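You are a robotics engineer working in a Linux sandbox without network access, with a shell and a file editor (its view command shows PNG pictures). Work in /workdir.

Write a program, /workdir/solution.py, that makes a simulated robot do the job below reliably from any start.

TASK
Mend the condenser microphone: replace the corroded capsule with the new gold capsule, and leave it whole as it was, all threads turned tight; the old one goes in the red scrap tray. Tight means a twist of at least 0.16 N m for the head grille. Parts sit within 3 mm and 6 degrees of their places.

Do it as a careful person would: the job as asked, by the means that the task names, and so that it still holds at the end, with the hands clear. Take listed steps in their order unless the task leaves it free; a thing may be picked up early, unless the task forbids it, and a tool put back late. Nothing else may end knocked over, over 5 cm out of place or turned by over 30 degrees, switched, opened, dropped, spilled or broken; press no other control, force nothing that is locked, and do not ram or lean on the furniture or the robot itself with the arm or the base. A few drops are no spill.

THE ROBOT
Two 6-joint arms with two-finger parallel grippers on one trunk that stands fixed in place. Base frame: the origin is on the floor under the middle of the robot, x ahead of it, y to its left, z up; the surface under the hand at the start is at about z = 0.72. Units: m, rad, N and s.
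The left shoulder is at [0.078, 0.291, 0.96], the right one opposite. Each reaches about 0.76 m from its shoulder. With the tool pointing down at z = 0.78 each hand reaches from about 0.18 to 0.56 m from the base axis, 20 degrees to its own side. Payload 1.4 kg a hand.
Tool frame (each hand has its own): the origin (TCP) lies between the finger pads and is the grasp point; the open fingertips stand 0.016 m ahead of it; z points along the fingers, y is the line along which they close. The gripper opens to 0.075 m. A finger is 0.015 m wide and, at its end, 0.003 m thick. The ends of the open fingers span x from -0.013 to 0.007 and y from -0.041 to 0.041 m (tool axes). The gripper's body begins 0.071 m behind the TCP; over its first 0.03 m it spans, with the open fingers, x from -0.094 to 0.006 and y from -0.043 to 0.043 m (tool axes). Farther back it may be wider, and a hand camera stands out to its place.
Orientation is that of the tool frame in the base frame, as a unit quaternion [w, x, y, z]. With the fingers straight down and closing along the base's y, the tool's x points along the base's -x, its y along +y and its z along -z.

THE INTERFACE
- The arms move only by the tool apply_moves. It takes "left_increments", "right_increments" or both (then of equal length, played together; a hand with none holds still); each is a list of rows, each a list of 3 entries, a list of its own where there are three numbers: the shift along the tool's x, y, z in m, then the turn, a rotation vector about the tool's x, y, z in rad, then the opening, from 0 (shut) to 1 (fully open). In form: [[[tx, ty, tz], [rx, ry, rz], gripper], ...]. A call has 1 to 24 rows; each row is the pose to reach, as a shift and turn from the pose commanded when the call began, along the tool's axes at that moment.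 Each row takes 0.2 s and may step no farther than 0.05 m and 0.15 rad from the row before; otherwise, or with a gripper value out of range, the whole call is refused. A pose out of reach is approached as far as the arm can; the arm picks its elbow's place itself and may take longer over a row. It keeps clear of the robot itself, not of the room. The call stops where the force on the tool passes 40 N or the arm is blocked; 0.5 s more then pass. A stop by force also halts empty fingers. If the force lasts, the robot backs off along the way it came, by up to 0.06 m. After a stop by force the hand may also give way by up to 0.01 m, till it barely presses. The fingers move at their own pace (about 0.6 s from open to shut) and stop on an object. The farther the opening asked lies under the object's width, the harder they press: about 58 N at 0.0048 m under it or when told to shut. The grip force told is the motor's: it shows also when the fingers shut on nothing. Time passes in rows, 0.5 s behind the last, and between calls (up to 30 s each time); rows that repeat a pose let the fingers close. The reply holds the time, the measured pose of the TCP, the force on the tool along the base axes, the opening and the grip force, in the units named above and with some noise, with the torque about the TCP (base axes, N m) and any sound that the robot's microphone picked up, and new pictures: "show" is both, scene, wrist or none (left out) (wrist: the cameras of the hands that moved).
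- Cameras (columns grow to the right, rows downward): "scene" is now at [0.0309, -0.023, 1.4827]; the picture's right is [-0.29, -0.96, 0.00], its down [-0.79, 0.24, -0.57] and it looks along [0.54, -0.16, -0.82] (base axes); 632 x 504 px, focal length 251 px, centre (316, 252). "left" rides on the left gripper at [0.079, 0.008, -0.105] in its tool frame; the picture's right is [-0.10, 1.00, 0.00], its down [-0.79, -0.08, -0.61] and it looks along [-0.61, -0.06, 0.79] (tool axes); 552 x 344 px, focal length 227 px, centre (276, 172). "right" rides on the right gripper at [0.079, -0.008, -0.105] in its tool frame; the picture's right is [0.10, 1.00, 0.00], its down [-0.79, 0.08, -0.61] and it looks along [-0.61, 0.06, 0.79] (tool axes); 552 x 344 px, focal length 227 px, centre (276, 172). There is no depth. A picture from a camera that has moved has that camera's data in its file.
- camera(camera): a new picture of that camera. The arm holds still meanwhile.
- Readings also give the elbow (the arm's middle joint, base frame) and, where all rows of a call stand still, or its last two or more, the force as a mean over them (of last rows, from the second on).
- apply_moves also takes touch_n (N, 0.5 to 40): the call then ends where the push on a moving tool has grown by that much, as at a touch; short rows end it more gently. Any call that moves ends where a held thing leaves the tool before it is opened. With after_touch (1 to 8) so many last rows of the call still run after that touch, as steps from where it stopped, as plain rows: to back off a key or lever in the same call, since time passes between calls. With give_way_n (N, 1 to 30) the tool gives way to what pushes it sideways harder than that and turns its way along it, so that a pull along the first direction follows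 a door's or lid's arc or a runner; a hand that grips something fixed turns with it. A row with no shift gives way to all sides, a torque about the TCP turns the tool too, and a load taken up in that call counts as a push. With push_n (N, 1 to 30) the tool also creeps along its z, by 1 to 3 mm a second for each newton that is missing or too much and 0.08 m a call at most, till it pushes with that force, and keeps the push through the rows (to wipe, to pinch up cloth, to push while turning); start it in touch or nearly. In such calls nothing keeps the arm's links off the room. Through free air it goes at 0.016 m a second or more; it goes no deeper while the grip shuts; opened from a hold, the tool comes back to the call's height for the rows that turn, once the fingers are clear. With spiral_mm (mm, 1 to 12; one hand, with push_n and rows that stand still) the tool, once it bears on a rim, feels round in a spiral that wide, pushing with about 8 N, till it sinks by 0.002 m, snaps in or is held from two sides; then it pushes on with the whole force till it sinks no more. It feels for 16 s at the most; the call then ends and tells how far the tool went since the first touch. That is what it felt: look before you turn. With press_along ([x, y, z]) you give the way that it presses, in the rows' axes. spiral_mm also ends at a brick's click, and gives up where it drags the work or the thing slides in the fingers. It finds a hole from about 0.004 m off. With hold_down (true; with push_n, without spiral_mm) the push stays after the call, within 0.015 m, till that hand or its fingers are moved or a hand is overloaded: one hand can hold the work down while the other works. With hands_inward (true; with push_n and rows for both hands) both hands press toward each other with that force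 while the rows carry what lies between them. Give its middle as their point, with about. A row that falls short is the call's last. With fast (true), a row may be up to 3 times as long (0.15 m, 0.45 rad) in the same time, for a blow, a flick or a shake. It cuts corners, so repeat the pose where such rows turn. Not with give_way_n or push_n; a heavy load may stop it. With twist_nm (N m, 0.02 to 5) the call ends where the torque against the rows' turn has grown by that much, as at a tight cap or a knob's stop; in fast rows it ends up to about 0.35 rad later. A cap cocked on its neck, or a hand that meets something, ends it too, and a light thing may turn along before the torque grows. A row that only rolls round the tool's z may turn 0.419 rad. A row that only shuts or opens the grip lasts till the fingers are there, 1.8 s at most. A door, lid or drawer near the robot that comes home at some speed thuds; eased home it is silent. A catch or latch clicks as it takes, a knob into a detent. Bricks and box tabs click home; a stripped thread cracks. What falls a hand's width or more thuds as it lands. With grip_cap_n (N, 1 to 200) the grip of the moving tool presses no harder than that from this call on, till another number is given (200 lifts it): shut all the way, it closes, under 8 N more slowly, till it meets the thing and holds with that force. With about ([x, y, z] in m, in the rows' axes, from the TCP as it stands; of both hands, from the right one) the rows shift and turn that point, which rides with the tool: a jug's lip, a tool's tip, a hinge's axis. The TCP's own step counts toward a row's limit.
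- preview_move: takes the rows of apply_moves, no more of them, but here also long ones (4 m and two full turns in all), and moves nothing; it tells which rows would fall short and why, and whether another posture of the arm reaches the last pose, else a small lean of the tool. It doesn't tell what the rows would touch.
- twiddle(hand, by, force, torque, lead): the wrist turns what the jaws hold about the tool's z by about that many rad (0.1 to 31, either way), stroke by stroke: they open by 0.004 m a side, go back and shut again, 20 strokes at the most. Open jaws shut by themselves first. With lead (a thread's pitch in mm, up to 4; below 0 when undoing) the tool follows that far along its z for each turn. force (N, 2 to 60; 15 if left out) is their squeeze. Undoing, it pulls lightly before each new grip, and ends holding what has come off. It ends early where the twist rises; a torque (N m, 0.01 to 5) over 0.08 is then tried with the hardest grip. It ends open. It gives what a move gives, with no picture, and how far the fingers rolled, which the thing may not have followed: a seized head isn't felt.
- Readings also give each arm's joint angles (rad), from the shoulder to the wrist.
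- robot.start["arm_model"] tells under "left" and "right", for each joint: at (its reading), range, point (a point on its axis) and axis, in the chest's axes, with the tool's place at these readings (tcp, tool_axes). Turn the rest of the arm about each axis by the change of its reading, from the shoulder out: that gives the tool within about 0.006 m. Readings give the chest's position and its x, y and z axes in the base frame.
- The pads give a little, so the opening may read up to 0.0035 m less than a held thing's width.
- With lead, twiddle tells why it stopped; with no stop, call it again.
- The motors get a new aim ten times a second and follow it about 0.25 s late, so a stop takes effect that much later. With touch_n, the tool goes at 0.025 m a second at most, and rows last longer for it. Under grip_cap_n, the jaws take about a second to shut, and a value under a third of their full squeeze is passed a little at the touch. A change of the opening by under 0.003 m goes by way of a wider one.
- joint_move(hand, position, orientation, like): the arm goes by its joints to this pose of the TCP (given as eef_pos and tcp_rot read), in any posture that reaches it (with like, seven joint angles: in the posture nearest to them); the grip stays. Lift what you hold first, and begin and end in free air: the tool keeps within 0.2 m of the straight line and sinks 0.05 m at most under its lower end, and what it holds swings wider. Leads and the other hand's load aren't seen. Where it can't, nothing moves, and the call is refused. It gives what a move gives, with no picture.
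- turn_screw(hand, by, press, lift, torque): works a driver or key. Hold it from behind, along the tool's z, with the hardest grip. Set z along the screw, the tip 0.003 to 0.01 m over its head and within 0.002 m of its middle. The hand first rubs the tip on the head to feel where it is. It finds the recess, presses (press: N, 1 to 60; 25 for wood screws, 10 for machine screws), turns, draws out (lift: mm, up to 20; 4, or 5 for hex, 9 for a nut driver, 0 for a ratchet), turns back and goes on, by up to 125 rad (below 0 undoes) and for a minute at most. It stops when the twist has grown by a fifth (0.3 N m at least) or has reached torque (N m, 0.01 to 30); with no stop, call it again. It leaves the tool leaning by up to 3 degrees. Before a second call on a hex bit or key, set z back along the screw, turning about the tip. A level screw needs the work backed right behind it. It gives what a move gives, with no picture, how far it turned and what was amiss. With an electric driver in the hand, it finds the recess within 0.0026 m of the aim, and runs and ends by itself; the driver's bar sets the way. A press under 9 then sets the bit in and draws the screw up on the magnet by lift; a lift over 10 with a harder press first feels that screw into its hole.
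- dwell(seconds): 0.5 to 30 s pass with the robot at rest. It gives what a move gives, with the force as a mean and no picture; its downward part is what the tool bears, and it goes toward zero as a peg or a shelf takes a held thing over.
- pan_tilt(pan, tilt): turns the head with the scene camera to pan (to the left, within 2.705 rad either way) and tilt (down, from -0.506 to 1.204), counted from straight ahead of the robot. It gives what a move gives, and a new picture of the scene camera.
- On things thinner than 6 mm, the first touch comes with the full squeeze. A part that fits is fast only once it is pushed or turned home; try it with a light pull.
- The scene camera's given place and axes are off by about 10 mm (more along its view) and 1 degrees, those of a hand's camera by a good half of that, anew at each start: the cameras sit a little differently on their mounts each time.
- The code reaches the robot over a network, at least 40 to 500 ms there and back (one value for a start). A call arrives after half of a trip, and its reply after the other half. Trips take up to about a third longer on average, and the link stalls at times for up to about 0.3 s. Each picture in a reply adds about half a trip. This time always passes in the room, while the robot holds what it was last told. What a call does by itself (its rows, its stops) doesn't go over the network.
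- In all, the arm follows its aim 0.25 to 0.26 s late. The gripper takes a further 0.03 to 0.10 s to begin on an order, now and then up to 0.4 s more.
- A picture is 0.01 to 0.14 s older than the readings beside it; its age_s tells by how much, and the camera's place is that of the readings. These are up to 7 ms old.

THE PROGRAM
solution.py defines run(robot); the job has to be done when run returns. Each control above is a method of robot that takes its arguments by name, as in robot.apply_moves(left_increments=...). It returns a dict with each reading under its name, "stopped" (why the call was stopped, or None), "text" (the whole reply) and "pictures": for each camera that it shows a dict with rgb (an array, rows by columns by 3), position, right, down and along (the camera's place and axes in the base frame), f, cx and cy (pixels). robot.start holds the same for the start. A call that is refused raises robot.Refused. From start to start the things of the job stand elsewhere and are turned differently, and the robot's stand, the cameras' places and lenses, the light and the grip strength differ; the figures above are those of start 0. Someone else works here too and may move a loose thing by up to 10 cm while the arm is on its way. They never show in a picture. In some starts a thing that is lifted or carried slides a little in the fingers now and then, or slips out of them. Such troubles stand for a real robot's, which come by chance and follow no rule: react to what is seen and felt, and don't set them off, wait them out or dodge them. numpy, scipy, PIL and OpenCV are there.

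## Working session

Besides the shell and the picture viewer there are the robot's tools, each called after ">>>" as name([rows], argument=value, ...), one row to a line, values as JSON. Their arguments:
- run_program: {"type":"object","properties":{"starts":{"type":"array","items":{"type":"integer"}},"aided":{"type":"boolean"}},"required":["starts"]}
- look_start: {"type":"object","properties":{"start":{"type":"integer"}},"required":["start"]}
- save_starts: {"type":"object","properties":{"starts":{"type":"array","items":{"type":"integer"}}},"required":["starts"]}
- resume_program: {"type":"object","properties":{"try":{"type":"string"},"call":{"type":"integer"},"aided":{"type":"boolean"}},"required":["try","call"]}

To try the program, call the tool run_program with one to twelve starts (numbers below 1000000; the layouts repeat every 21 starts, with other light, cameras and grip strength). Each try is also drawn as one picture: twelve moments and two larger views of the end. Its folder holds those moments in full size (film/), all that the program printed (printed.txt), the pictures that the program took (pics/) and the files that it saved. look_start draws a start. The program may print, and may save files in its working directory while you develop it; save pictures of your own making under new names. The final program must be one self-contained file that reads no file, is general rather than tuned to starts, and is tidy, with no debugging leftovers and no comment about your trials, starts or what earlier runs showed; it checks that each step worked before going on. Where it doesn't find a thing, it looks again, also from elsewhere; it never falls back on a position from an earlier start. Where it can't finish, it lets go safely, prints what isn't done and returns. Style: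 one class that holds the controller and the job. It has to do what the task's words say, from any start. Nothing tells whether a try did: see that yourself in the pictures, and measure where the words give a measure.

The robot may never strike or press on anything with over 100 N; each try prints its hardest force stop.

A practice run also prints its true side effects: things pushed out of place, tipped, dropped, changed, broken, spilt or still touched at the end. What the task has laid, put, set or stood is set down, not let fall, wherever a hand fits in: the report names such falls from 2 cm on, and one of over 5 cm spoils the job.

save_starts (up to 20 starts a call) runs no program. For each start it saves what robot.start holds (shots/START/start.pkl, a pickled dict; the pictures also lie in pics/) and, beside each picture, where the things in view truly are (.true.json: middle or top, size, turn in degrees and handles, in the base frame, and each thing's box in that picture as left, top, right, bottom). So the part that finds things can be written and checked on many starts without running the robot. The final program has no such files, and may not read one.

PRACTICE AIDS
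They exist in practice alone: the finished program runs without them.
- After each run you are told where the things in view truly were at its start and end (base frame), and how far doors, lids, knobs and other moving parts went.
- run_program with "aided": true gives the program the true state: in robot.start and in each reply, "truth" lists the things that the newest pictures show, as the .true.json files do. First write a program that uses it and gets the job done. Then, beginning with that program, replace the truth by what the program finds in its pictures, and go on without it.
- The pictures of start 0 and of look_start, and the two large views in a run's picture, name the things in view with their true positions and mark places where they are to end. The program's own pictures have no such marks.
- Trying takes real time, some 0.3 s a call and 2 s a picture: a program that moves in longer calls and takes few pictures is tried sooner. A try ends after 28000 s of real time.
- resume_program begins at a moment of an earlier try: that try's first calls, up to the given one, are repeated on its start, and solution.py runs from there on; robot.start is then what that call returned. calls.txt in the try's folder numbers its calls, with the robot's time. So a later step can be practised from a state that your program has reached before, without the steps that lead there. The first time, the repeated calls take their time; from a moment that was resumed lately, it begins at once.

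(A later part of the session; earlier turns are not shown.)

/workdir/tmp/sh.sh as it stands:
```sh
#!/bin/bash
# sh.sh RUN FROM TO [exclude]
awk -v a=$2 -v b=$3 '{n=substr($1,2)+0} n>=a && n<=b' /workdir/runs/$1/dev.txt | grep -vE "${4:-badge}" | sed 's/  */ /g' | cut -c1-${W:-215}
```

```bash
cd /workdir; tmp/sh.sh 028_start15 0 55; echo; echo =====47; tmp/sh.sh 028_start47 0 62; echo ====40;  tmp/sh.sh 028_start40 0 35
```

```text
[14 t=41] search microphone 13 (np.float64(0.75), array([0.5552, 0.181 , 0.7137]), 'T[0.542, 0.181, 0.777] y-103.0 t0 d[13.4 0.1 -6.8] yaw-0 tilt0.2')
[14 t=41] search gold capsule 13 (np.float64(0.77), array([0.5809, 0.0931, 0.7455]), 'T[0.567, 0.092, 0.744] y-96.0 t0 d[13.9 1.1 -6. ] yaw85 tilt0.1')
[14 t=41] search_tray -> True
[14 t=41] SURVEY 0.7118790119340733 mic T[0.542, 0.181, 0.777] y-103.0 t0 d[15.3 0.2 -8.6] yaw-0 tilt0.8 gold [0.5809 0.0931 0.7455] tray [ 0.58 -0.26 0.7119] cpu 14
[14 t=41] == ADVANCE [('micr', 'table', False), ('gril', 'thread', False), ('corr', 'mic', False), ('gold', 'table', False)] cpu 14
[14 t=41] unscrew
[14 t=41] draw_near left
[15 t=59] go 0.075 p [0.5123 0.1925 0.9094] z [ 0.412 -0.116 -0.904] dq [ 8 27 -23 -23 20 14] roll -0.005 F [-3.9, 2.0, 0.4] w 0.0751
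[16 t=60] track microphone True sup 0.86 moved [-0.6 -1. 3.1] T[0.542, 0.181, 0.777] y-103.0 t0 d[14.1 -0.7 -5.5] yaw-0 tilt0.4
[16 t=60] rider grille True sup 0.86 rel [ 0.3 -0.1 131.1] T[0.542, 0.181, 0.852] y-103.0 t0 d[14.7 -0.5 -5.9] yaw-0 tilt1.1
[17 t=63] come_down 0.075 p [0.5535 0.1819 0.8423] z [ 0.414 -0.113 -0.903] dq [ 4 7 -9 4 10 6] roll 0.005 F [-0.5, 0.9, 0.5] w 0.0751
[18 t=64] track microphone True sup 0.87 moved [-0.4 -0. 0.8] T[0.542, 0.181, 0.777] y-103.0 t0 d[13.7 -0.7 -4.7] yaw-0 tilt0.3
[18 t=64] rider grille True sup 0.70 rel [ 0.1 0.1 131.4] T[0.542, 0.181, 0.852] y-103.0 t0 d[14. -0.2 -4.8] yaw0 tilt0.3
[19 t=69] settle 0.0018 2 miss [ 0.9 -0.2 3.3] p [0.5507 0.1821 0.8351] z [ 0.417 -0.103 -0.903] dq [ -1 -11 -7 0 -2 1] roll 0.009 F [0.6, -0.2, -0.5] w 0.0751
[20 t=70] track microphone True sup 0.86 moved [0.5 1.1 0.2] T[0.542, 0.181, 0.777] y-103.0 t0 d[14.2 0.5 -4.5] yaw-0 tilt0.4
[20 t=70] rider grille True sup 0.77 rel [ 0.6 -0.3 130.6] T[0.542, 0.181, 0.852] y-103.0 t0 d[14.9 0.7 -5.4] yaw-0 tilt1.4
[22 t=80] settle 0.0018 2 miss [-0.4 0.3 -1.3] p [0.5527 0.1825 0.8392] z [ 0.406 -0.1 -0.908] dq [ 0 1 -9 5 2 -2] roll 0.009 F [-2.2, 0.8, 0.0] w 0.0751
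[23 t=81] track microphone True sup 0.85 moved [-0.1 -1.1 0.1] T[0.542, 0.181, 0.777] y-103.0 t0 d[14. -0.6 -4.4] yaw-0 tilt0.4
[23 t=81] rider grille True sup 0.68 rel [ 0. 0.2 131.6] T[0.542, 0.181, 0.852] y-103.0 t0 d[14.2 0. -4.2] yaw0 tilt0.5
[24 t=84] grasp grille p [0.5522 0.1816 0.8392] z [ 0.405 -0.102 -0.909] dq [ -1 1 -10 5 4 -3] roll 0.011 F [0.0, 1.3, 0.0] w 0.0533
[28 t=94] lift 0.075 p [0.5018 0.1957 0.9037] z [ 0.463 -0.116 -0.879] dq [ 1 -16 3 -8 0 -1] roll 0.009 F [1.8, -0.6, -1.0] w 0.0751
[29 t=94] track microphone False sup 0.14 moved [0. 0. 0.] T[0.537, 0.182, 0.777] y-103.0 t0 d[-15. 6.5 -4.4] yaw-0 tilt0.4
[29 t=94] search microphone 1 (np.float64(0.9), array([0.5507, 0.1826, 0.7144]), 'T[0.537, 0.182, 0.777] y-103.0 t0 d[14.5 0.7 -6.1] yaw-0 tilt0.8')
[29 t=94] !! Setback the microphone is not where it was
[29 t=94] retreat
[29 t=94] == ADVANCE [('micr', 'table', False), ('gril', 'thread', False), ('corr', 'mic', False), ('gold', 'table', False)] cpu 16
[29 t=94] unscrew
[29 t=94] draw_near left
[30 t=96] go 0.075 p [0.5165 0.192 0.9115] z [ 0.451 -0.113 -0.886] dq [ -2 27 -30 25 -2 -3] roll 0.009 F [-5.4, 0.8, -0.5] w 0.0751
[31 t=97] track microphone True sup 0.90 moved [ 0.1 -0.2 0.6] T[0.537, 0.182, 0.777] y-103.0 t0 d[14.2 0.6 -5.5] yaw-0 tilt0.5
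[31 t=97] rider grille True sup 0.89 rel [ 0.2 -0. 131.2] T[0.537, 0.182, 0.852] y-103.0 t0 d[15. 0.9 -5.8] yaw-0 tilt1.2
[32 t=100] come_down 0.075 p [0.5501 0.184 0.8441] z [ 0.413 -0.103 -0.905] dq [ 1 4 9 -10 -1 -3] roll 0.01 F [1.4, 0.0, 0.3] w 0.0751
[33 t=101] track microphone True sup 0.86 moved [0.6 0.5 1. ] T[0.537, 0.182, 0.777] y-103.0 t0 d[14.6 1.2 -4.5] yaw-0 tilt0.5
[33 t=101] rider grille True sup 0.73 rel [ 0.1 0.1 131.5] T[0.537, 0.182, 0.852] y-103.0 t0 d[14.9 1.9 -4.5] yaw0 tilt0.5
[34 t=106] settle 0.0018 2 miss [-1.5 -0.8 1.3] p [0.5489 0.1857 0.8373] z [ 0.421 -0.107 -0.901] dq [ 2 -11 6 -4 0 0] roll 0.006 F [-0.1, -0.4, -0.2] w 0.0751
[35 t=107] track microphone True sup 0.86 moved [ 0.1 -0.3 -0. ] T[0.537, 0.182, 0.777] y-103.0 t0 d[14.6 0.9 -4.5] yaw-0 tilt0.4
[35 t=107] rider grille True sup 0.69 rel [ 0.6 -0.1 130.6] T[0.537, 0.182, 0.852] y-103.0 t0 d[15.3 1.3 -5.4] yaw-0 tilt1.2
[36 t=110] grasp grille p [0.5487 0.1845 0.8374] z [ 0.419 -0.113 -0.901] dq [ 1 -11 7 -5 5 -1] roll 0.007 F [-0.3, -0.2, -0.2] w 0.0533
[40 t=119] lift 0.075 p [0.4951 0.1978 0.9068] z [ 0.493 -0.129 -0.861] dq [ 1 1 -10 2 0 -1] roll 0.005 F [-0.2, 0.0, 0.1] w 0.0751
[41 t=120] track microphone False sup 0.20 moved [0. 0. 0.] T[0.536, 0.182, 0.777] y-103.0 t0 d[-18.4 9.1 -4.5] yaw-0 tilt0.4
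[41 t=120] search microphone 1 (np.float64(0.9), array([0.5502, 0.1829, 0.7146]), 'T[0.536, 0.182, 0.777] y-103.0 t0 d[14.8 1. -5.9] yaw-0 tilt0.7')
[41 t=120] !! Setback the microphone is not where it was
[41 t=120] retreat
[41 t=120] == ADVANCE [('micr', 'table', False), ('gril', 'thread', False), ('corr', 'mic', False), ('gold', 'table', False)] cpu 17
[41 t=120] unscrew
[41 t=120] draw_near left
[42 t=122] go 0.075 p [0.5175 0.1907 0.9123] z [ 0.429 -0.114 -0.896] dq [ 2 25 -27 24 9 1] roll 0.006 F [-4.8, 1.0, -1.0] w 0.0751
[43 t=123] track microphone True sup 0.86 moved [-0.2 -1.3 0.6] T[0.536, 0.182, 0.777] y-103.0 t0 d[14.3 -0.2 -5.4] yaw-0 tilt0.4
[43 t=123] rider grille True sup 0.87 rel [ 0.2 -0. 131.3] T[0.536, 0.182, 0.852] y-103.0 t0 d[15. -0. -5.6] yaw-0 tilt1.0
[44 t=126] come_down 0.075 p [0.5473 0.1822 0.8426] z [ 0.418 -0.109 -0.902] dq [ 1 6 -6 5 5 1] roll 0.01 F [-2.0, 0.6, -0.4] w 0.0751
[45 t=127] track microphone True sup 0.86 moved [ 0.4 -0.1 0.7] T[0.536, 0.182, 0.777] y-103.0 t0 d[14.5 -0.3 -4.7] yaw-0 tilt0.3
[45 t=127] rider grille True sup 0.69 rel [ 0.6 -0.1 130.8] T[0.536, 0.182, 0.852] y-103.0 t0 d[15.2 -0.1 -5.4] yaw-0 tilt0.9
[46 t=132] settle 0.0018 2 miss [ 1.3 -0. 0.2] p [0.5453 0.1831 0.8376] z [ 0.409 -0.1 -0.907] dq [ 0 -1 -10 5 0 2] roll 0.009 F [-3.3, 1.5, -0.3] w 0.0751
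[47 t=133] track microphone True sup 0.85 moved [0.5 1.1 0. ] T[0.536, 0.182, 0.777] y-103.0 t0 d[15. 0.9 -4.7] yaw-0 tilt0.4
[47 t=133] rider grille True sup 0.71 rel [ 0.5 -0.2 130.7] T[0.536, 0.182, 0.852] y-103.0 t0 d[15.7 1.3 -5.5] yaw-0 tilt1.3
[48 t=136] grasp grille p [0.5456 0.1843 0.8379] z [ 0.411 -0.096 -0.907] dq [ 1 -1 -11 5 -4 4] roll 0.007 F [-1.8, -0.2, 0.1] w 0.0536
[52 t=145] lift 0.075 p [0.4962 0.1971 0.9053] z [ 0.487 -0.116 -0.866] dq [ 2 -4 -6 -2 3 3] roll 0.007 F [-0.9, 0.0, -0.2] w 0.0751
[53 t=146] track microphone False sup 0.19 moved [0. 0. 0.] T[0.536, 0.182, 0.777] y-103.0 t0 d[-19. 9.1 -4.7] yaw-0 tilt0.4
[53 t=146] search microphone 1 (np.float64(0.89), array([0.5495, 0.183 , 0.7144]), 'T[0.536, 0.182, 0.777] y-103.0 t0 d[14.2 1.2 -6.1] yaw-0 tilt0.8')
[53 t=146] !! Setback the microphone is not where it was
[53 t=146] retreat
[53 t=146] == ADVANCE [('micr', 'table', False), ('gril', 'thread', False), ('corr', 'mic', False), ('gold', 'table', False)] cpu 18
[53 t=146] unscrew
[53 t=146] draw_near left
[54 t=148] go 0.075 p [0.5173 0.1915 0.9123] z [ 0.43 -0.102 -0.897] dq [ -1 27 -31 27 -3 -1] roll 0.009 F [-4.6, 0.6, -1.3] w 0.0751
[55 t=149] track microphone True sup 0.86 moved [-0. -0.6 0.6] T[0.536, 0.182, 0.777] y-103.0 t0 d[13.8 0.7 -5.5] yaw-0 tilt0.5
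[55 t=149] rider grille True sup 0.88 rel [ 0.1 0. 131.4] T[0.536, 0.182, 0.852] y-103.0 t0 d[14.5 1.1 -5.6] yaw-0 tilt1.0
 File "solution.py", line 1718, in run
 try: experiment(s)
 ~~~~~~~~~~^^^
 File "solution.py", line 1723, in experiment
 s.mend()
 ~~~~~~^^
 File "solution.py", line 1629, in mend
 step()
 ~~~~^^
 File "solution.py", line 1616, in work
 self.advance()
 ~~~~~~~~~~~~^^
 File "solution.py", line 1675, in advance
 try: super().advance()
 ~~~~~~~~~~~~~~~^^
 File "solution.py", line 1581, in advance
 self.unscrew()
 ~~~~~~~~~~~~^^
 File "solution.py", line 1702, in g
 try: r=f(s,*a,**k)
 ~^^^^^^^^^^
 File "solution.py", line 1490, in unscrew
 self.draw_near(arm)
 ~~~~~~~~~~~~~~^^^^^
 File "solution.py", line 1702, in g
 try: r=f(s,*a,**k)
 ~^^^^^^^^^^
 File "solution.py", line 1236, in draw_near
 self.close_on(arm, self.grille, Record(p=np.array([-0.008, 0, -0.006]), R=tool_axes(out, 0.45).T), 0.075)
 ~~~~~~~~~~~~~^^^^^^^^^^^^^^^^^^^^^^^^^^^^^^^^^^^^^^^^^^^^^^^^^^^^^^^^^^^^^^^^^^^^^^^^^^^^^^^^^^^^^^^^^^^^
 File "solution.py", line 1211, in close_on
 self.go(arm, self.way_out(arm, self.reach_for(arm, thing, hold), rise, hold.p)[-1], thing.opening)
 ~~~~~~~^^^^^^^^^^^^^^^^^^^^^^^^^^^^^^^^^^^^^^^^^^^^^^^^^^^^^^^^^^^^^^^^^^^^^^^^^^^^^^^^^^^^^^^^^^^
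 File "solution.py", line 1702, in g
 try: r=f(s,*a,**k)
 ~^^^^^^^^^^
 File "solution.py", line 1027, in go
 self.travel(arm, np.array(best[1]) + arm.droop, 0.028 if loaded else 0.035, grip=grip)
 ~~~~~~~~~~~^^^^^^^^^^^^^^^^^^^^^^^^^^^^^^^^^^^^^^^^^^^^^^^^^^^^^^^^^^^^^^^^^^^^^^^^^^^
 File "solution.py", line 300, in travel
 return self.play(arm, np.vstack([path] + [path[-1]] * hold), **options)
 ~~~~~~~~~^^^^^^^^^^^^^^^^^^^^^^^^^^^^^^^^^^^^^^^^^^^^^^^^^^^^^^^
 File "solution.py", line 270, in play
 reply = self.call("apply_moves", **{arm.side + "_increments": rows}, **options)
 File "solution.py", line 1650, in call
 if s.state['time']>globals().get('CAP',1000) or s.__dict__.get('_setbacks',0)>globals().get('MAXSET',4): raise RuntimeError('dev cap')
 ^^^^^^^^^^^^^^^^^^^^^^^^^^^^^
RuntimeError: dev cap


=====47
[14 t=43] search microphone 13 (np.float64(0.76), array([0.4795, 0.0372, 0.7223]), 'T[0.5, 0.049, 0.777] y-96.0 t0 d[-20. -11.6 1.8] yaw-0 tilt0.5')
[14 t=43] search gold capsule 13 (np.float64(0.78), array([ 0.4562, -0.0666, 0.7545]), 'T[0.478, -0.055, 0.744] y-145.0 t0 d[-21.8 -11.6 3. ] yaw34 tilt0.2')
[14 t=43] search_tray -> True
[14 t=43] SURVEY 0.7224500350119752 mic T[0.5, 0.049, 0.777] y-96.0 t0 d[-20.3 -11.5 1.9] yaw-0 tilt0.5 gold [ 0.4562 -0.0666 0.7545] tray [ 0.46 -0.312 0.7225] cpu 11
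[14 t=43] == ADVANCE [('micr', 'table', False), ('gril', 'thread', False), ('corr', 'mic', False), ('gold', 'table', False)] cpu 11
[14 t=43] unscrew
[14 t=43] draw_near left
[15 t=59] go 0.075 p [0.4412 0.0616 0.9188] z [ 0.357 -0.233 -0.904] dq [ 3 22 -19 -24 9 9] roll -0.026 F [-4.5, 3.5, -1.2] w 0.0749
[16 t=60] track microphone True sup 0.94 moved [-0.4 -1.7 1.1] T[0.5, 0.049, 0.777] y-96.0 t0 d[-21.2 -12.8 3.1] yaw0 tilt0.5
[16 t=60] rider grille True sup 0.90 rel [ 0.2 -0.2 131. ] T[0.5, 0.049, 0.852] y-96.0 t0 d[-21.1 -12.3 2.6] yaw-0 tilt0.7
[17 t=64] come_down 0.075 p [0.4784 0.0381 0.8517] z [ 0.369 -0.242 -0.897] dq [ 2 2 4 -1 3 9] roll -0.023 F [0.5, -0.5, 1.0] w 0.0749
[18 t=65] track microphone True sup 0.94 moved [-0.3 -0.7 1.1] T[0.5, 0.049, 0.777] y-96.0 t0 d[-21.6 -13.3 4.1] yaw0 tilt0.7
[18 t=65] rider grille True sup 0.49 rel [ -0.2 -0.2 131.7] T[0.5, 0.049, 0.852] y-96.0 t0 d[-22. -12.6 4.3] yaw0 tilt2.1
[19 t=70] settle 0.0018 2 miss [0.4 0. 3.4] p [0.4739 0.0385 0.8439] z [ 0.379 -0.257 -0.889] dq [ -1 -12 -7 3 -1 -2] roll -0.009 F [0.5, 0.5, -1.3] w 0.0749
[20 t=71] track microphone True sup 0.94 moved [0.7 1.2 0.6] T[0.5, 0.049, 0.777] y-96.0 t0 d[-21.1 -12.1 4.8] yaw0 tilt0.8
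[20 t=71] rider grille True sup 0.57 rel [ 0.3 0. 131.8] T[0.5, 0.049, 0.852] y-96.0 t0 d[-21.1 -11.2 5. ] yaw0 tilt2.3
[21 t=76] settle 0.0018 2 miss [-0.8 1. -2.6] p [0.476 0.039 0.8506] z [ 0.396 -0.26 -0.881] dq [-1 -7 -1 -1 -1 -3] roll -0.014 F [0.3, 0.1, -1.1] w 0.0749
[22 t=77] track microphone True sup 0.94 moved [ 0. -0. -0.1] T[0.5, 0.049, 0.777] y-96.0 t0 d[-21. -12.1 4.6] yaw0 tilt0.8
[22 t=77] rider grille True sup 0.67 rel [ 0. 0.2 131.9] T[0.5, 0.049, 0.852] y-96.0 t0 d[-21.2 -10.8 5. ] yaw0 tilt2.1
[23 t=83] settle 0.0018 2 miss [-0.6 -0. -2.6] p [0.4756 0.0403 0.8506] z [ 0.383 -0.266 -0.885] dq [ 0 -2 -3 0 1 0] roll -0.016 F [1.5, -0.9, 1.0] w 0.0749
[24 t=85] grasp grille p [0.4754 0.04 0.8505] z [ 0.383 -0.266 -0.885] dq [-1 -2 -4 0 1 0] roll -0.016 F [-0.5, 0.2, -0.4] w 0.0535
[28 t=96] lift 0.075 p [0.427 0.0712 0.9157] z [ 0.432 -0.288 -0.855] dq [ -2 -12 -2 -8 -1 -4] roll -0.016 F [-0.3, 0.1, -0.6] w 0.0749
[29 t=97] track microphone False sup 0.13 moved [0. 0. 0.] T[0.5, 0.05, 0.777] y-95.0 t0 d[-50.6 5.5 4.6] yaw0 tilt0.8
[29 t=97] search microphone 1 (np.float64(0.91), array([0.4791, 0.0383, 0.7241]), 'T[0.5, 0.05, 0.777] y-95.0 t0 d[-20.6 -11.3 3.6] yaw-0 tilt0.5')
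[29 t=97] !! Setback the microphone is not where it was
[29 t=97] retreat
[29 t=97] == ADVANCE [('micr', 'table', False), ('gril', 'thread', False), ('corr', 'mic', False), ('gold', 'table', False)] cpu 13
[29 t=97] unscrew
[29 t=97] draw_near left
[30 t=99] go 0.075 p [0.4472 0.0598 0.9204] z [ 0.404 -0.272 -0.873] dq [ -5 24 -25 23 -6 -4] roll -0.017 F [-4.4, 2.4, -1.0] w 0.0749
[31 t=100] track microphone True sup 0.94 moved [-0.5 0.1 -0.1] T[0.5, 0.05, 0.777] y-95.0 t0 d[-21.3 -11. 3.4] yaw-0 tilt0.7
[31 t=100] rider grille True sup 0.91 rel [ 0.2 -0.3 130.8] T[0.5, 0.05, 0.852] y-95.0 t0 d[-20.9 -10.4 2.7] yaw-0 tilt0.8
[32 t=103] come_down 0.075 p [0.4776 0.0399 0.8524] z [ 0.363 -0.246 -0.899] dq [ 2 1 11 -8 8 -2] roll -0.017 F [1.2, -1.0, -0.1] w 0.0749
[33 t=104] track microphone True sup 0.94 moved [ 0. -1.5 0.7] T[0.5, 0.05, 0.777] y-95.0 t0 d[-21.4 -12.6 4.1] yaw0 tilt0.7
[33 t=104] rider grille False sup 0.43 rel [ 0.2 -0.3 130.8] T[0.5, 0.05, 0.852] y-95.0 t0 d[-21.4 -12. 3.4] yaw-0 tilt0.8
[33 t=104] !! Setback the grille is not on the microphone
[33 t=104] retreat
[34 t=107] lift 0.06 False p [0.4548 0.0548 0.9035] z [ 0.353 -0.241 -0.904] dq [ -1 -13 2 -8 1 -4] roll -0.017 F [-0.6, -1.0, -1.3] w 0.0749
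[35 t=109] lift 0.019 True p [0.4555 0.0543 0.9211] z [ 0.351 -0.24 -0.905] dq [ 0 -10 1 0 0 0] roll -0.017 F [0.1, -0.6, 0.1] w 0.0749
[35 t=109] == ADVANCE [('micr', 'table', False), ('gril', 'lost', False), ('corr', 'mic', False), ('gold', 'table', False)] cpu 13
[35 t=109] find grille
[36 t=112] go 0.075 p [0.277 0.2143 0.9712] z [ 0.162 -0.05 -0.986] dq [ -7 -17 13 19 13 17] roll 0.115 F [3.5, -0.9, 1.7] w 0.0749
[38 t=116] go 0.075 p [0.3609 0.0306 0.9761] z [ 0.254 0.14 -0.957] dq [ 8 20 -17 18 14 16] roll 1.307 F [-3.4, 4.3, -2.9] w 0.0749
[40 t=122] go 0.075 p [0.4185 0.4204 0.9644] z [ 0.183 -0.266 -0.946] dq [ -4 -30 11 -17 -14 -18] roll -1.243 F [4.6, 0.5, 0.9] w 0.0749
[41 t=122] search grille 3 None
[41 t=122] track microphone True sup 0.54 moved [-0.9 5.5 -2.3] T[0.5, 0.05, 0.777] y-95.0 t0 d[-22.2 -7. 1.8] yaw-0 tilt0.7
[41 t=122] rider grille True sup 0.86 rel [ 0. -0. 131.5] T[0.5, 0.05, 0.852] y-95.0 t0 d[-22.2 -6.1 1.8] yaw-0 tilt0.5
[41 t=122] == ADVANCE [('micr', 'table', False), ('gril', 'mic', False), ('corr', 'mic', False), ('gold', 'table', False)] cpu 16
[41 t=122] plan left grille aside (np.float64(0.58), array([-0.008, 0. , 0.004]), array([-0.3 , 0. , -0.96])) 1.0s
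[41 t=122] pick left grille 
[42 t=130] go 0.075 p [0.4492 0.0697 0.9355] z [ 0.186 -0.219 -0.958] dq [ 3 25 -18 -24 15 17] roll -0.28 F [-5.3, 3.1, -1.1] w 0.0749
[43 t=131] track microphone True sup 0.92 moved [ 0.6 -5.4 1.1] T[0.5, 0.05, 0.777] y-95.0 t0 d[-21.3 -12.6 2.9] yaw-0 tilt0.7
[43 t=131] rider grille True sup 0.91 rel [ -0.2 -0.3 131. ] T[0.5, 0.05, 0.852] y-95.0 t0 d[-21.1 -12.2 2.5] yaw-0 tilt0.6
[44 t=135] come_down 0.075 p [0.4728 0.0457 0.8578] z [ 0.196 -0.217 -0.956] dq [ 6 3 -9 0 11 6] roll -0.248 F [-1.7, 1.7, -0.7] w 0.0749
[45 t=136] track microphone True sup 0.93 moved [-0.2 -0.8 0.9] T[0.5, 0.05, 0.777] y-95.0 t0 d[-21.6 -13.4 3.9] yaw-0 tilt0.6
[45 t=136] rider grille True sup 0.89 rel [ 0. -0.3 131. ] T[0.5, 0.05, 0.852] y-95.0 t0 d[-21.3 -12.9 3.4] yaw-0 tilt0.6
[46 t=142] settle 0.0018 2 miss [-1. 0.1 -1.1] p [0.4735 0.0432 0.858 ] z [ 0.201 -0.214 -0.956] dq [ 0 -8 8 -8 -2 -1] roll -0.239 F [2.4, -1.5, -0.1] w 0.0749
[47 t=143] track microphone True sup 0.92 moved [ 0.6 -0.3 0.4] T[0.5, 0.05, 0.777] y-95.0 t0 d[-21. -13.6 4.3] yaw-0 tilt0.7
[47 t=143] rider grille True sup 0.87 rel [ -0. -0.2 131.2] T[0.5, 0.05, 0.852] y-95.0 t0 d[-20.9 -13. 4. ] yaw-0 tilt0.8
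[48 t=146] grasp grille p [0.4734 0.0434 0.8579] z [ 0.201 -0.214 -0.956] dq [ 0 -7 6 -7 -1 -1] roll -0.239 F [1.5, -1.5, 0.0] w 0.0531
[49 t=149] lift 0.075 p [0.4611 0.0522 0.8878] z [ 0.101 -0.149 -0.984] dq [ 1 -80 -40 -11 -5 1] roll -0.241 F [-3.6, 2.0, -16.4] w 0.0528
[50 t=150] hold grille sup 0.86 [-7.2 0.1 6.6] up [-0.22 0.003 -0.976] T[0.486, 0.058, 0.876] y-98.0 t3 d[-19.1 -11.7 6.5] yaw0 tilt3.3
[50 t=150] set_down left 
[51 t=154] lift 0.07 p [0.4511 0.0596 0.8885] z [ 0.04 -0.105 -0.994] dq [ 0 -129 -54 24 -7 -1] roll -0.241 F [1.9, -0.7, -16.3] w 0.0528
[52 t=158] go p [0.3839 0.1033 0.8608] z [ 0.402 -0.241 -0.883] dq [-11 64 68 128 34 23] roll 0.086 F [2.3, -2.7, 16.2] w 0.0528
[52 t=158] land left table
[53 t=161] > apply_moves stops so far: 1 | stopped in row 9 (left hand): the arm was blocked; the commanded pose is now the measured one
[53 t=161] !! Setback the left arm was stopped: stopped in row 9 (left hand): the arm was blocked; the commanded pose is now the measured one
[53 t=161] retreat
[54 t=163] > apply_moves stops so far: 1
[54 t=163] lift 0.06 False p [0.4 0.0959 0.852 ] z [ 0.433 -0.234 -0.87 ] dq [ 1 -83 -50 -57 -6 10] roll 0.071 F [1.9, -1.6, -15.2] w 0.0528
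[55 t=166] > apply_moves stops so far: 1
[55 t=166] lift 0.0705 True p [0.3645 0.116 0.8665] z [ 0.258 -0.134 -0.957] dq [ -1 -104 -58 -66 3 0] roll 0.07 F [1.1, -1.2, -17.3] w 0.0528
[55 t=166] == ADVANCE [('micr', 'table', False), ('gril', 'hand', False), ('corr', 'mic', False), ('gold', 'table', False)] cpu 20
[55 t=166] set_down left 
[56 t=169] > apply_moves stops so far: 1
[56 t=169] go p [0.3436 0.1253 0.847 ] z [ 0.261 -0.146 -0.954] dq [-21 63 51 -38 20 16] roll 0.093 F [-3.1, -2.2, 19.3] w 0.0528
[56 t=169] land left table
[57 t=171] > apply_moves stops so far: 2, the hardest at 40 N | stopped in row 5 (left hand): the force on the tool passed its limit at 40 N (the readings are from after the stop); the commanded pose is now the meas
[57 t=171] !! Setback the left arm was stopped: stopped in row 5 (left hand): the force on the tool passed its limit at 40 N (the readings are from after the stop); the commanded pose is now the measured one
[57 t=171] retreat
[58 t=174] > apply_moves stops so far: 2, the hardest at 40 N
[58 t=174] lift 0.06 False p [0.3198 0.1391 0.8573] z [ 0.161 -0.09 -0.983] dq [ -3 -69 -58 -20 -6 -1] roll 0.091 F [-0.3, 0.2, -17.7] w 0.0528
[59 t=177] > apply_moves stops so far: 2, the hardest at 40 N
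[59 t=177] lift 0.0652 True p [0.3074 0.1467 0.8913] z [ 0.077 -0.045 -0.996] dq [ 2 -72 -51 20 3 1] roll 0.089 F [0.4, -1.4, -17.2] w 0.0528
[59 t=177] == ADVANCE [('micr', 'table', False), ('gril', 'hand', False), ('corr', 'mic', False), ('gold', 'table', False)] cpu 20
[59 t=177] set_down left 
[60 t=179] > apply_moves stops so far: 2, the hardest at 40 N
[60 t=179] go p [0.2997 0.1539 0.8319] z [ 0.085 -0.039 -0.996] dq [ -14 37 19 -190 20 11] roll 0.098 F [-3.8, -0.8, 17.7] w 0.0528
[60 t=179] land left table
[61 t=181] > apply_moves stops so far: 3, the hardest at 43 N | stopped in row 7 (left hand): the force on the tool passed its limit at 43 N (the readings are from after the stop); the commanded pose is now the meas
[61 t=181] !! Setback the left arm was stopped: stopped in row 7 (left hand): the force on the tool passed its limit at 43 N (the readings are from after the stop); the commanded pose is now the measured one
[61 t=181] retreat
[61 t=181] Traceback (most recent call last):
 File "solution.py", line 1718, in run
 try: experiment(s)
 ~~~~~~~~~~^^^
 File "solution.py", line 1723, in experiment
 s.mend()
 ~~~~~~^^
 File "solution.py", line 1629, in mend
 step()
 ~~~~^^
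 File "solution.py", line 1615, in work
 self.retreat()
 ~~~~~~~~~~~~^^
 File "solution.py", line 1702, in g
 try: r=f(s,*a,**k)
 ~^^^^^^^^^^
 File "solution.py", line 1599, in retreat
 self.lift(arm, depth if upward else min(depth, 0.06), upward)
 ~~~~~~~~~^^^^^^^^^^^^^^^^^^^^^^^^^^^^^^^^^^^^^^^^^^^^^^^^^^^^
 File "solution.py", line 1702, in g
 try: r=f(s,*a,**k)
 ~^^^^^^^^^^
 File "solution.py", line 1184, in lift
 self.glide(arm, self.way_out(arm, self.joints(arm), rise, upward=upward)[1:])
 ~~~~~~~~~~^^^^^^^^^^^^^^^^^^^^^^^^^^^^^^^^^^^^^^^^^^^^^^^^^^^^^^^^^^^^^^^^^^^
 File "solution.py", line 322, in glide
 return self.play(arm, np.vstack([rows] + [rows[-1]] * hold + [path[-1] + arm.droop]), **options)
 ~~~~~~~~~^^^^^^^^^^^^^^^^^^^^^^^^^^^^^^^^^^^^^^^^^^^^^^^^^^^^^^^^^^^^^^^^^^^^^^^^^^^^^^^^
 File "solution.py", line 270, in play
 reply = self.call("apply_moves", **{arm.side + "_increments": rows}, **options)
 File "solution.py", line 1650, in call
 if s.state['time']>globals().get('CAP',1000) or s.__dict__.get('_setbacks',0)>globals().get('MAXSET',4): raise RuntimeError('dev cap')
 ^^^^^^^^^^^^^^^^^^^^^^^^^^^^^
RuntimeError: dev cap

[61 t=181] END cpu 21
====40
[14 t=43] search microphone 13 (np.float64(0.64), array([0.5056, 0.0872, 0.7155]), 'T[0.516, 0.084, 0.777] y-71.0 t0 d[-9.6 3. -5. ] yaw0 tilt0.9')
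[14 t=43] search gold capsule 13 (np.float64(0.88), array([0.348 , 0.298 , 0.7486]), 'T[0.358, 0.298, 0.744] y45.0 t0 d[-10. 0.1 -2.9] yaw48 tilt0.2')
[14 t=43] search_tray -> True
[14 t=43] SURVEY 0.7139830972485287 mic T[0.516, 0.084, 0.777] y-71.0 t0 d[-8.4 1.3 -6.5] yaw0 tilt1.0 gold [0.348 0.298 0.7486] tray [ 0.496 -0.164 0.714] cpu 14
[14 t=43] == ADVANCE [('micr', 'table', False), ('gril', 'thread', False), ('corr', 'mic', False), ('gold', 'table', False)] cpu 14
[14 t=43] unscrew
[14 t=43] draw_near left
[15 t=62] go 0.075 p [0.4646 0.1073 0.9083] z [ 0.371 -0.19 -0.909] dq [ 7 20 -20 -31 14 15] roll -0.007 F [-4.2, 3.5, -0.8] w 0.075
[16 t=62] track microphone True sup 0.94 moved [ 0.2 -2.8 0.1] T[0.516, 0.084, 0.777] y-71.0 t0 d[-8.5 -1. -6.4] yaw-0 tilt0.8
[16 t=62] rider grille True sup 0.88 rel [ 0.2 -0.1 131.3] T[0.516, 0.084, 0.852] y-71.0 t0 d[-7.4 -0.6 -6.6] yaw-0 tilt1.4
[17 t=66] come_down 0.075 p [0.5054 0.0866 0.8412] z [ 0.373 -0.194 -0.907] dq [ 4 3 -3 -7 5 6] roll 0.005 F [1.5, -1.3, 0.7] w 0.075
[18 t=67] track microphone True sup 0.93 moved [ 0. -0.5 1.2] T[0.516, 0.084, 0.777] y-71.0 t0 d[-8.5 -1.3 -5.2] yaw-0 tilt1.0
[18 t=67] rider grille True sup 0.59 rel [ -0.2 -0.2 132. ] T[0.516, 0.084, 0.852] y-71.0 t0 d[-7.8 -0.6 -4.7] yaw0 tilt1.1
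[19 t=72] settle 0.0018 2 miss [-0.2 -0.8 2.2] p [0.5043 0.086 0.8362] z [ 0.396 -0.2 -0.896] dq [ 1 -12 -1 -4 -1 0] roll 0.012 F [1.3, -1.2, 0.0] w 0.075
[20 t=73] track microphone True sup 0.94 moved [0. 0.6 0.6] T[0.516, 0.084, 0.777] y-71.0 t0 d[-8.6 -0.8 -4.5] yaw-0 tilt0.9
[20 t=73] rider grille True sup 0.48 rel [ 0. -0.2 132.1] T[0.516, 0.084, 0.852] y-71.0 t0 d[-7.7 -0.1 -4. ] yaw0 tilt1.7
[21 t=79] settle 0.0018 2 miss [ 0.6 -0. 2.4] p [0.5037 0.0858 0.8366] z [ 0.406 -0.209 -0.89 ] dq [ 0 -12 -9 5 -2 1] roll 0.01 F [1.0, -0.2, -0.4] w 0.075
[22 t=80] track microphone True sup 0.94 moved [ 0. -0. 0.1] T[0.516, 0.084, 0.777] y-71.0 t0 d[-8.5 -0.8 -4.5] yaw-0 tilt0.9
[22 t=80] rider grille True sup 0.52 rel [ 0. -0.1 132. ] T[0.516, 0.084, 0.852] y-71.0 t0 d[-7.7 0. -4. ] yaw0 tilt1.8
[23 t=82] grasp grille p [0.5039 0.0862 0.8368] z [ 0.407 -0.209 -0.889] dq [ 1 -11 -10 5 -2 2] roll 0.01 F [-1.0, 0.8, 0.7] w 0.0533
[27 t=93] lift 0.075 p [0.4504 0.1138 0.9054] z [ 0.441 -0.223 -0.869] dq [-1 -9 1 4 -3 0] roll 0.009 F [0.2, 0.1, -1.2] w 0.075
[28 t=94] track microphone True sup 0.94 moved [ 7.9 -2.2 -0.7] T[0.492, 0.095, 0.777] y-71.0 t0 d[-8.1 1.2 -5.2] yaw-0 tilt0.9
[28 t=94] rider grille True sup 0.90 rel [ 0.3 -0.2 131.1] T[0.492, 0.095, 0.852] y-71.0 t0 d[-6.8 1.7 -5.6] yaw-0 tilt1.4
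[28 t=94] straddle left
[29 t=96] go 0.075 p [0.4472 0.1137 0.9242] z [ 0.034 -0.032 -0.999] dq [ 2 32 -29 27 13 -2] roll 0.003 F [-6.1, 3.0, -1.1] w 0.075
[30 t=97] track microphone True sup 0.88 moved [-2.3 -0.6 -0.9] T[0.492, 0.095, 0.777] y-71.0 t0 d[-9.9 0.2 -6.1] yaw-0 tilt1.3
[30 t=97] rider grille True sup 0.86 rel [ -0.1 -0.2 131.5] T[0.492, 0.095, 0.852] y-71.0 t0 d[-8.3 0.4 -6.1] yaw-0 tilt1.6
[31 t=100] come_down 0.075 p [0.4458 0.1144 0.8449] z [ 0.011 -0.016 -1. ] dq [ 4 9 -7 -1 9 -2] roll 0.003 F [-4.4, 1.4, -1.1] w 0.075
[32 t=101] track microphone True sup 0.91 moved [ 1.3 -0.3 0.1] T[0.492, 0.095, 0.777] y-71.0 t0 d[-8.8 -0. -6. ] yaw-0 tilt1.0
[33 t=107] settle miss [-0.6 -0.5 -1.2] p [0.4455 0.1153 0.838 ] z [ 0.002 -0.004 -1. ] dq [ 3 -6 -9 4 1 0] roll 0.0 F [0.7, -0.3, -0.7] w 0.075
[34 t=109] swing -1.9 p [0.5137 0.1292 0.8384] z [ 0.004 -0.002 -1. ] dq [ 2 -7 -7 3 -2 -81] roll -1.819 F [-2.0, -0.3, -1.6] w 0.075
[35 t=111] grasp grille p [0.5159 0.1277 0.8383] z [ 0.003 -0.001 -1. ] dq [ 2 -7 -7 2 -2 -12] roll -1.888 F [-1.3, -0.3, -0.6] w 0.0491
```

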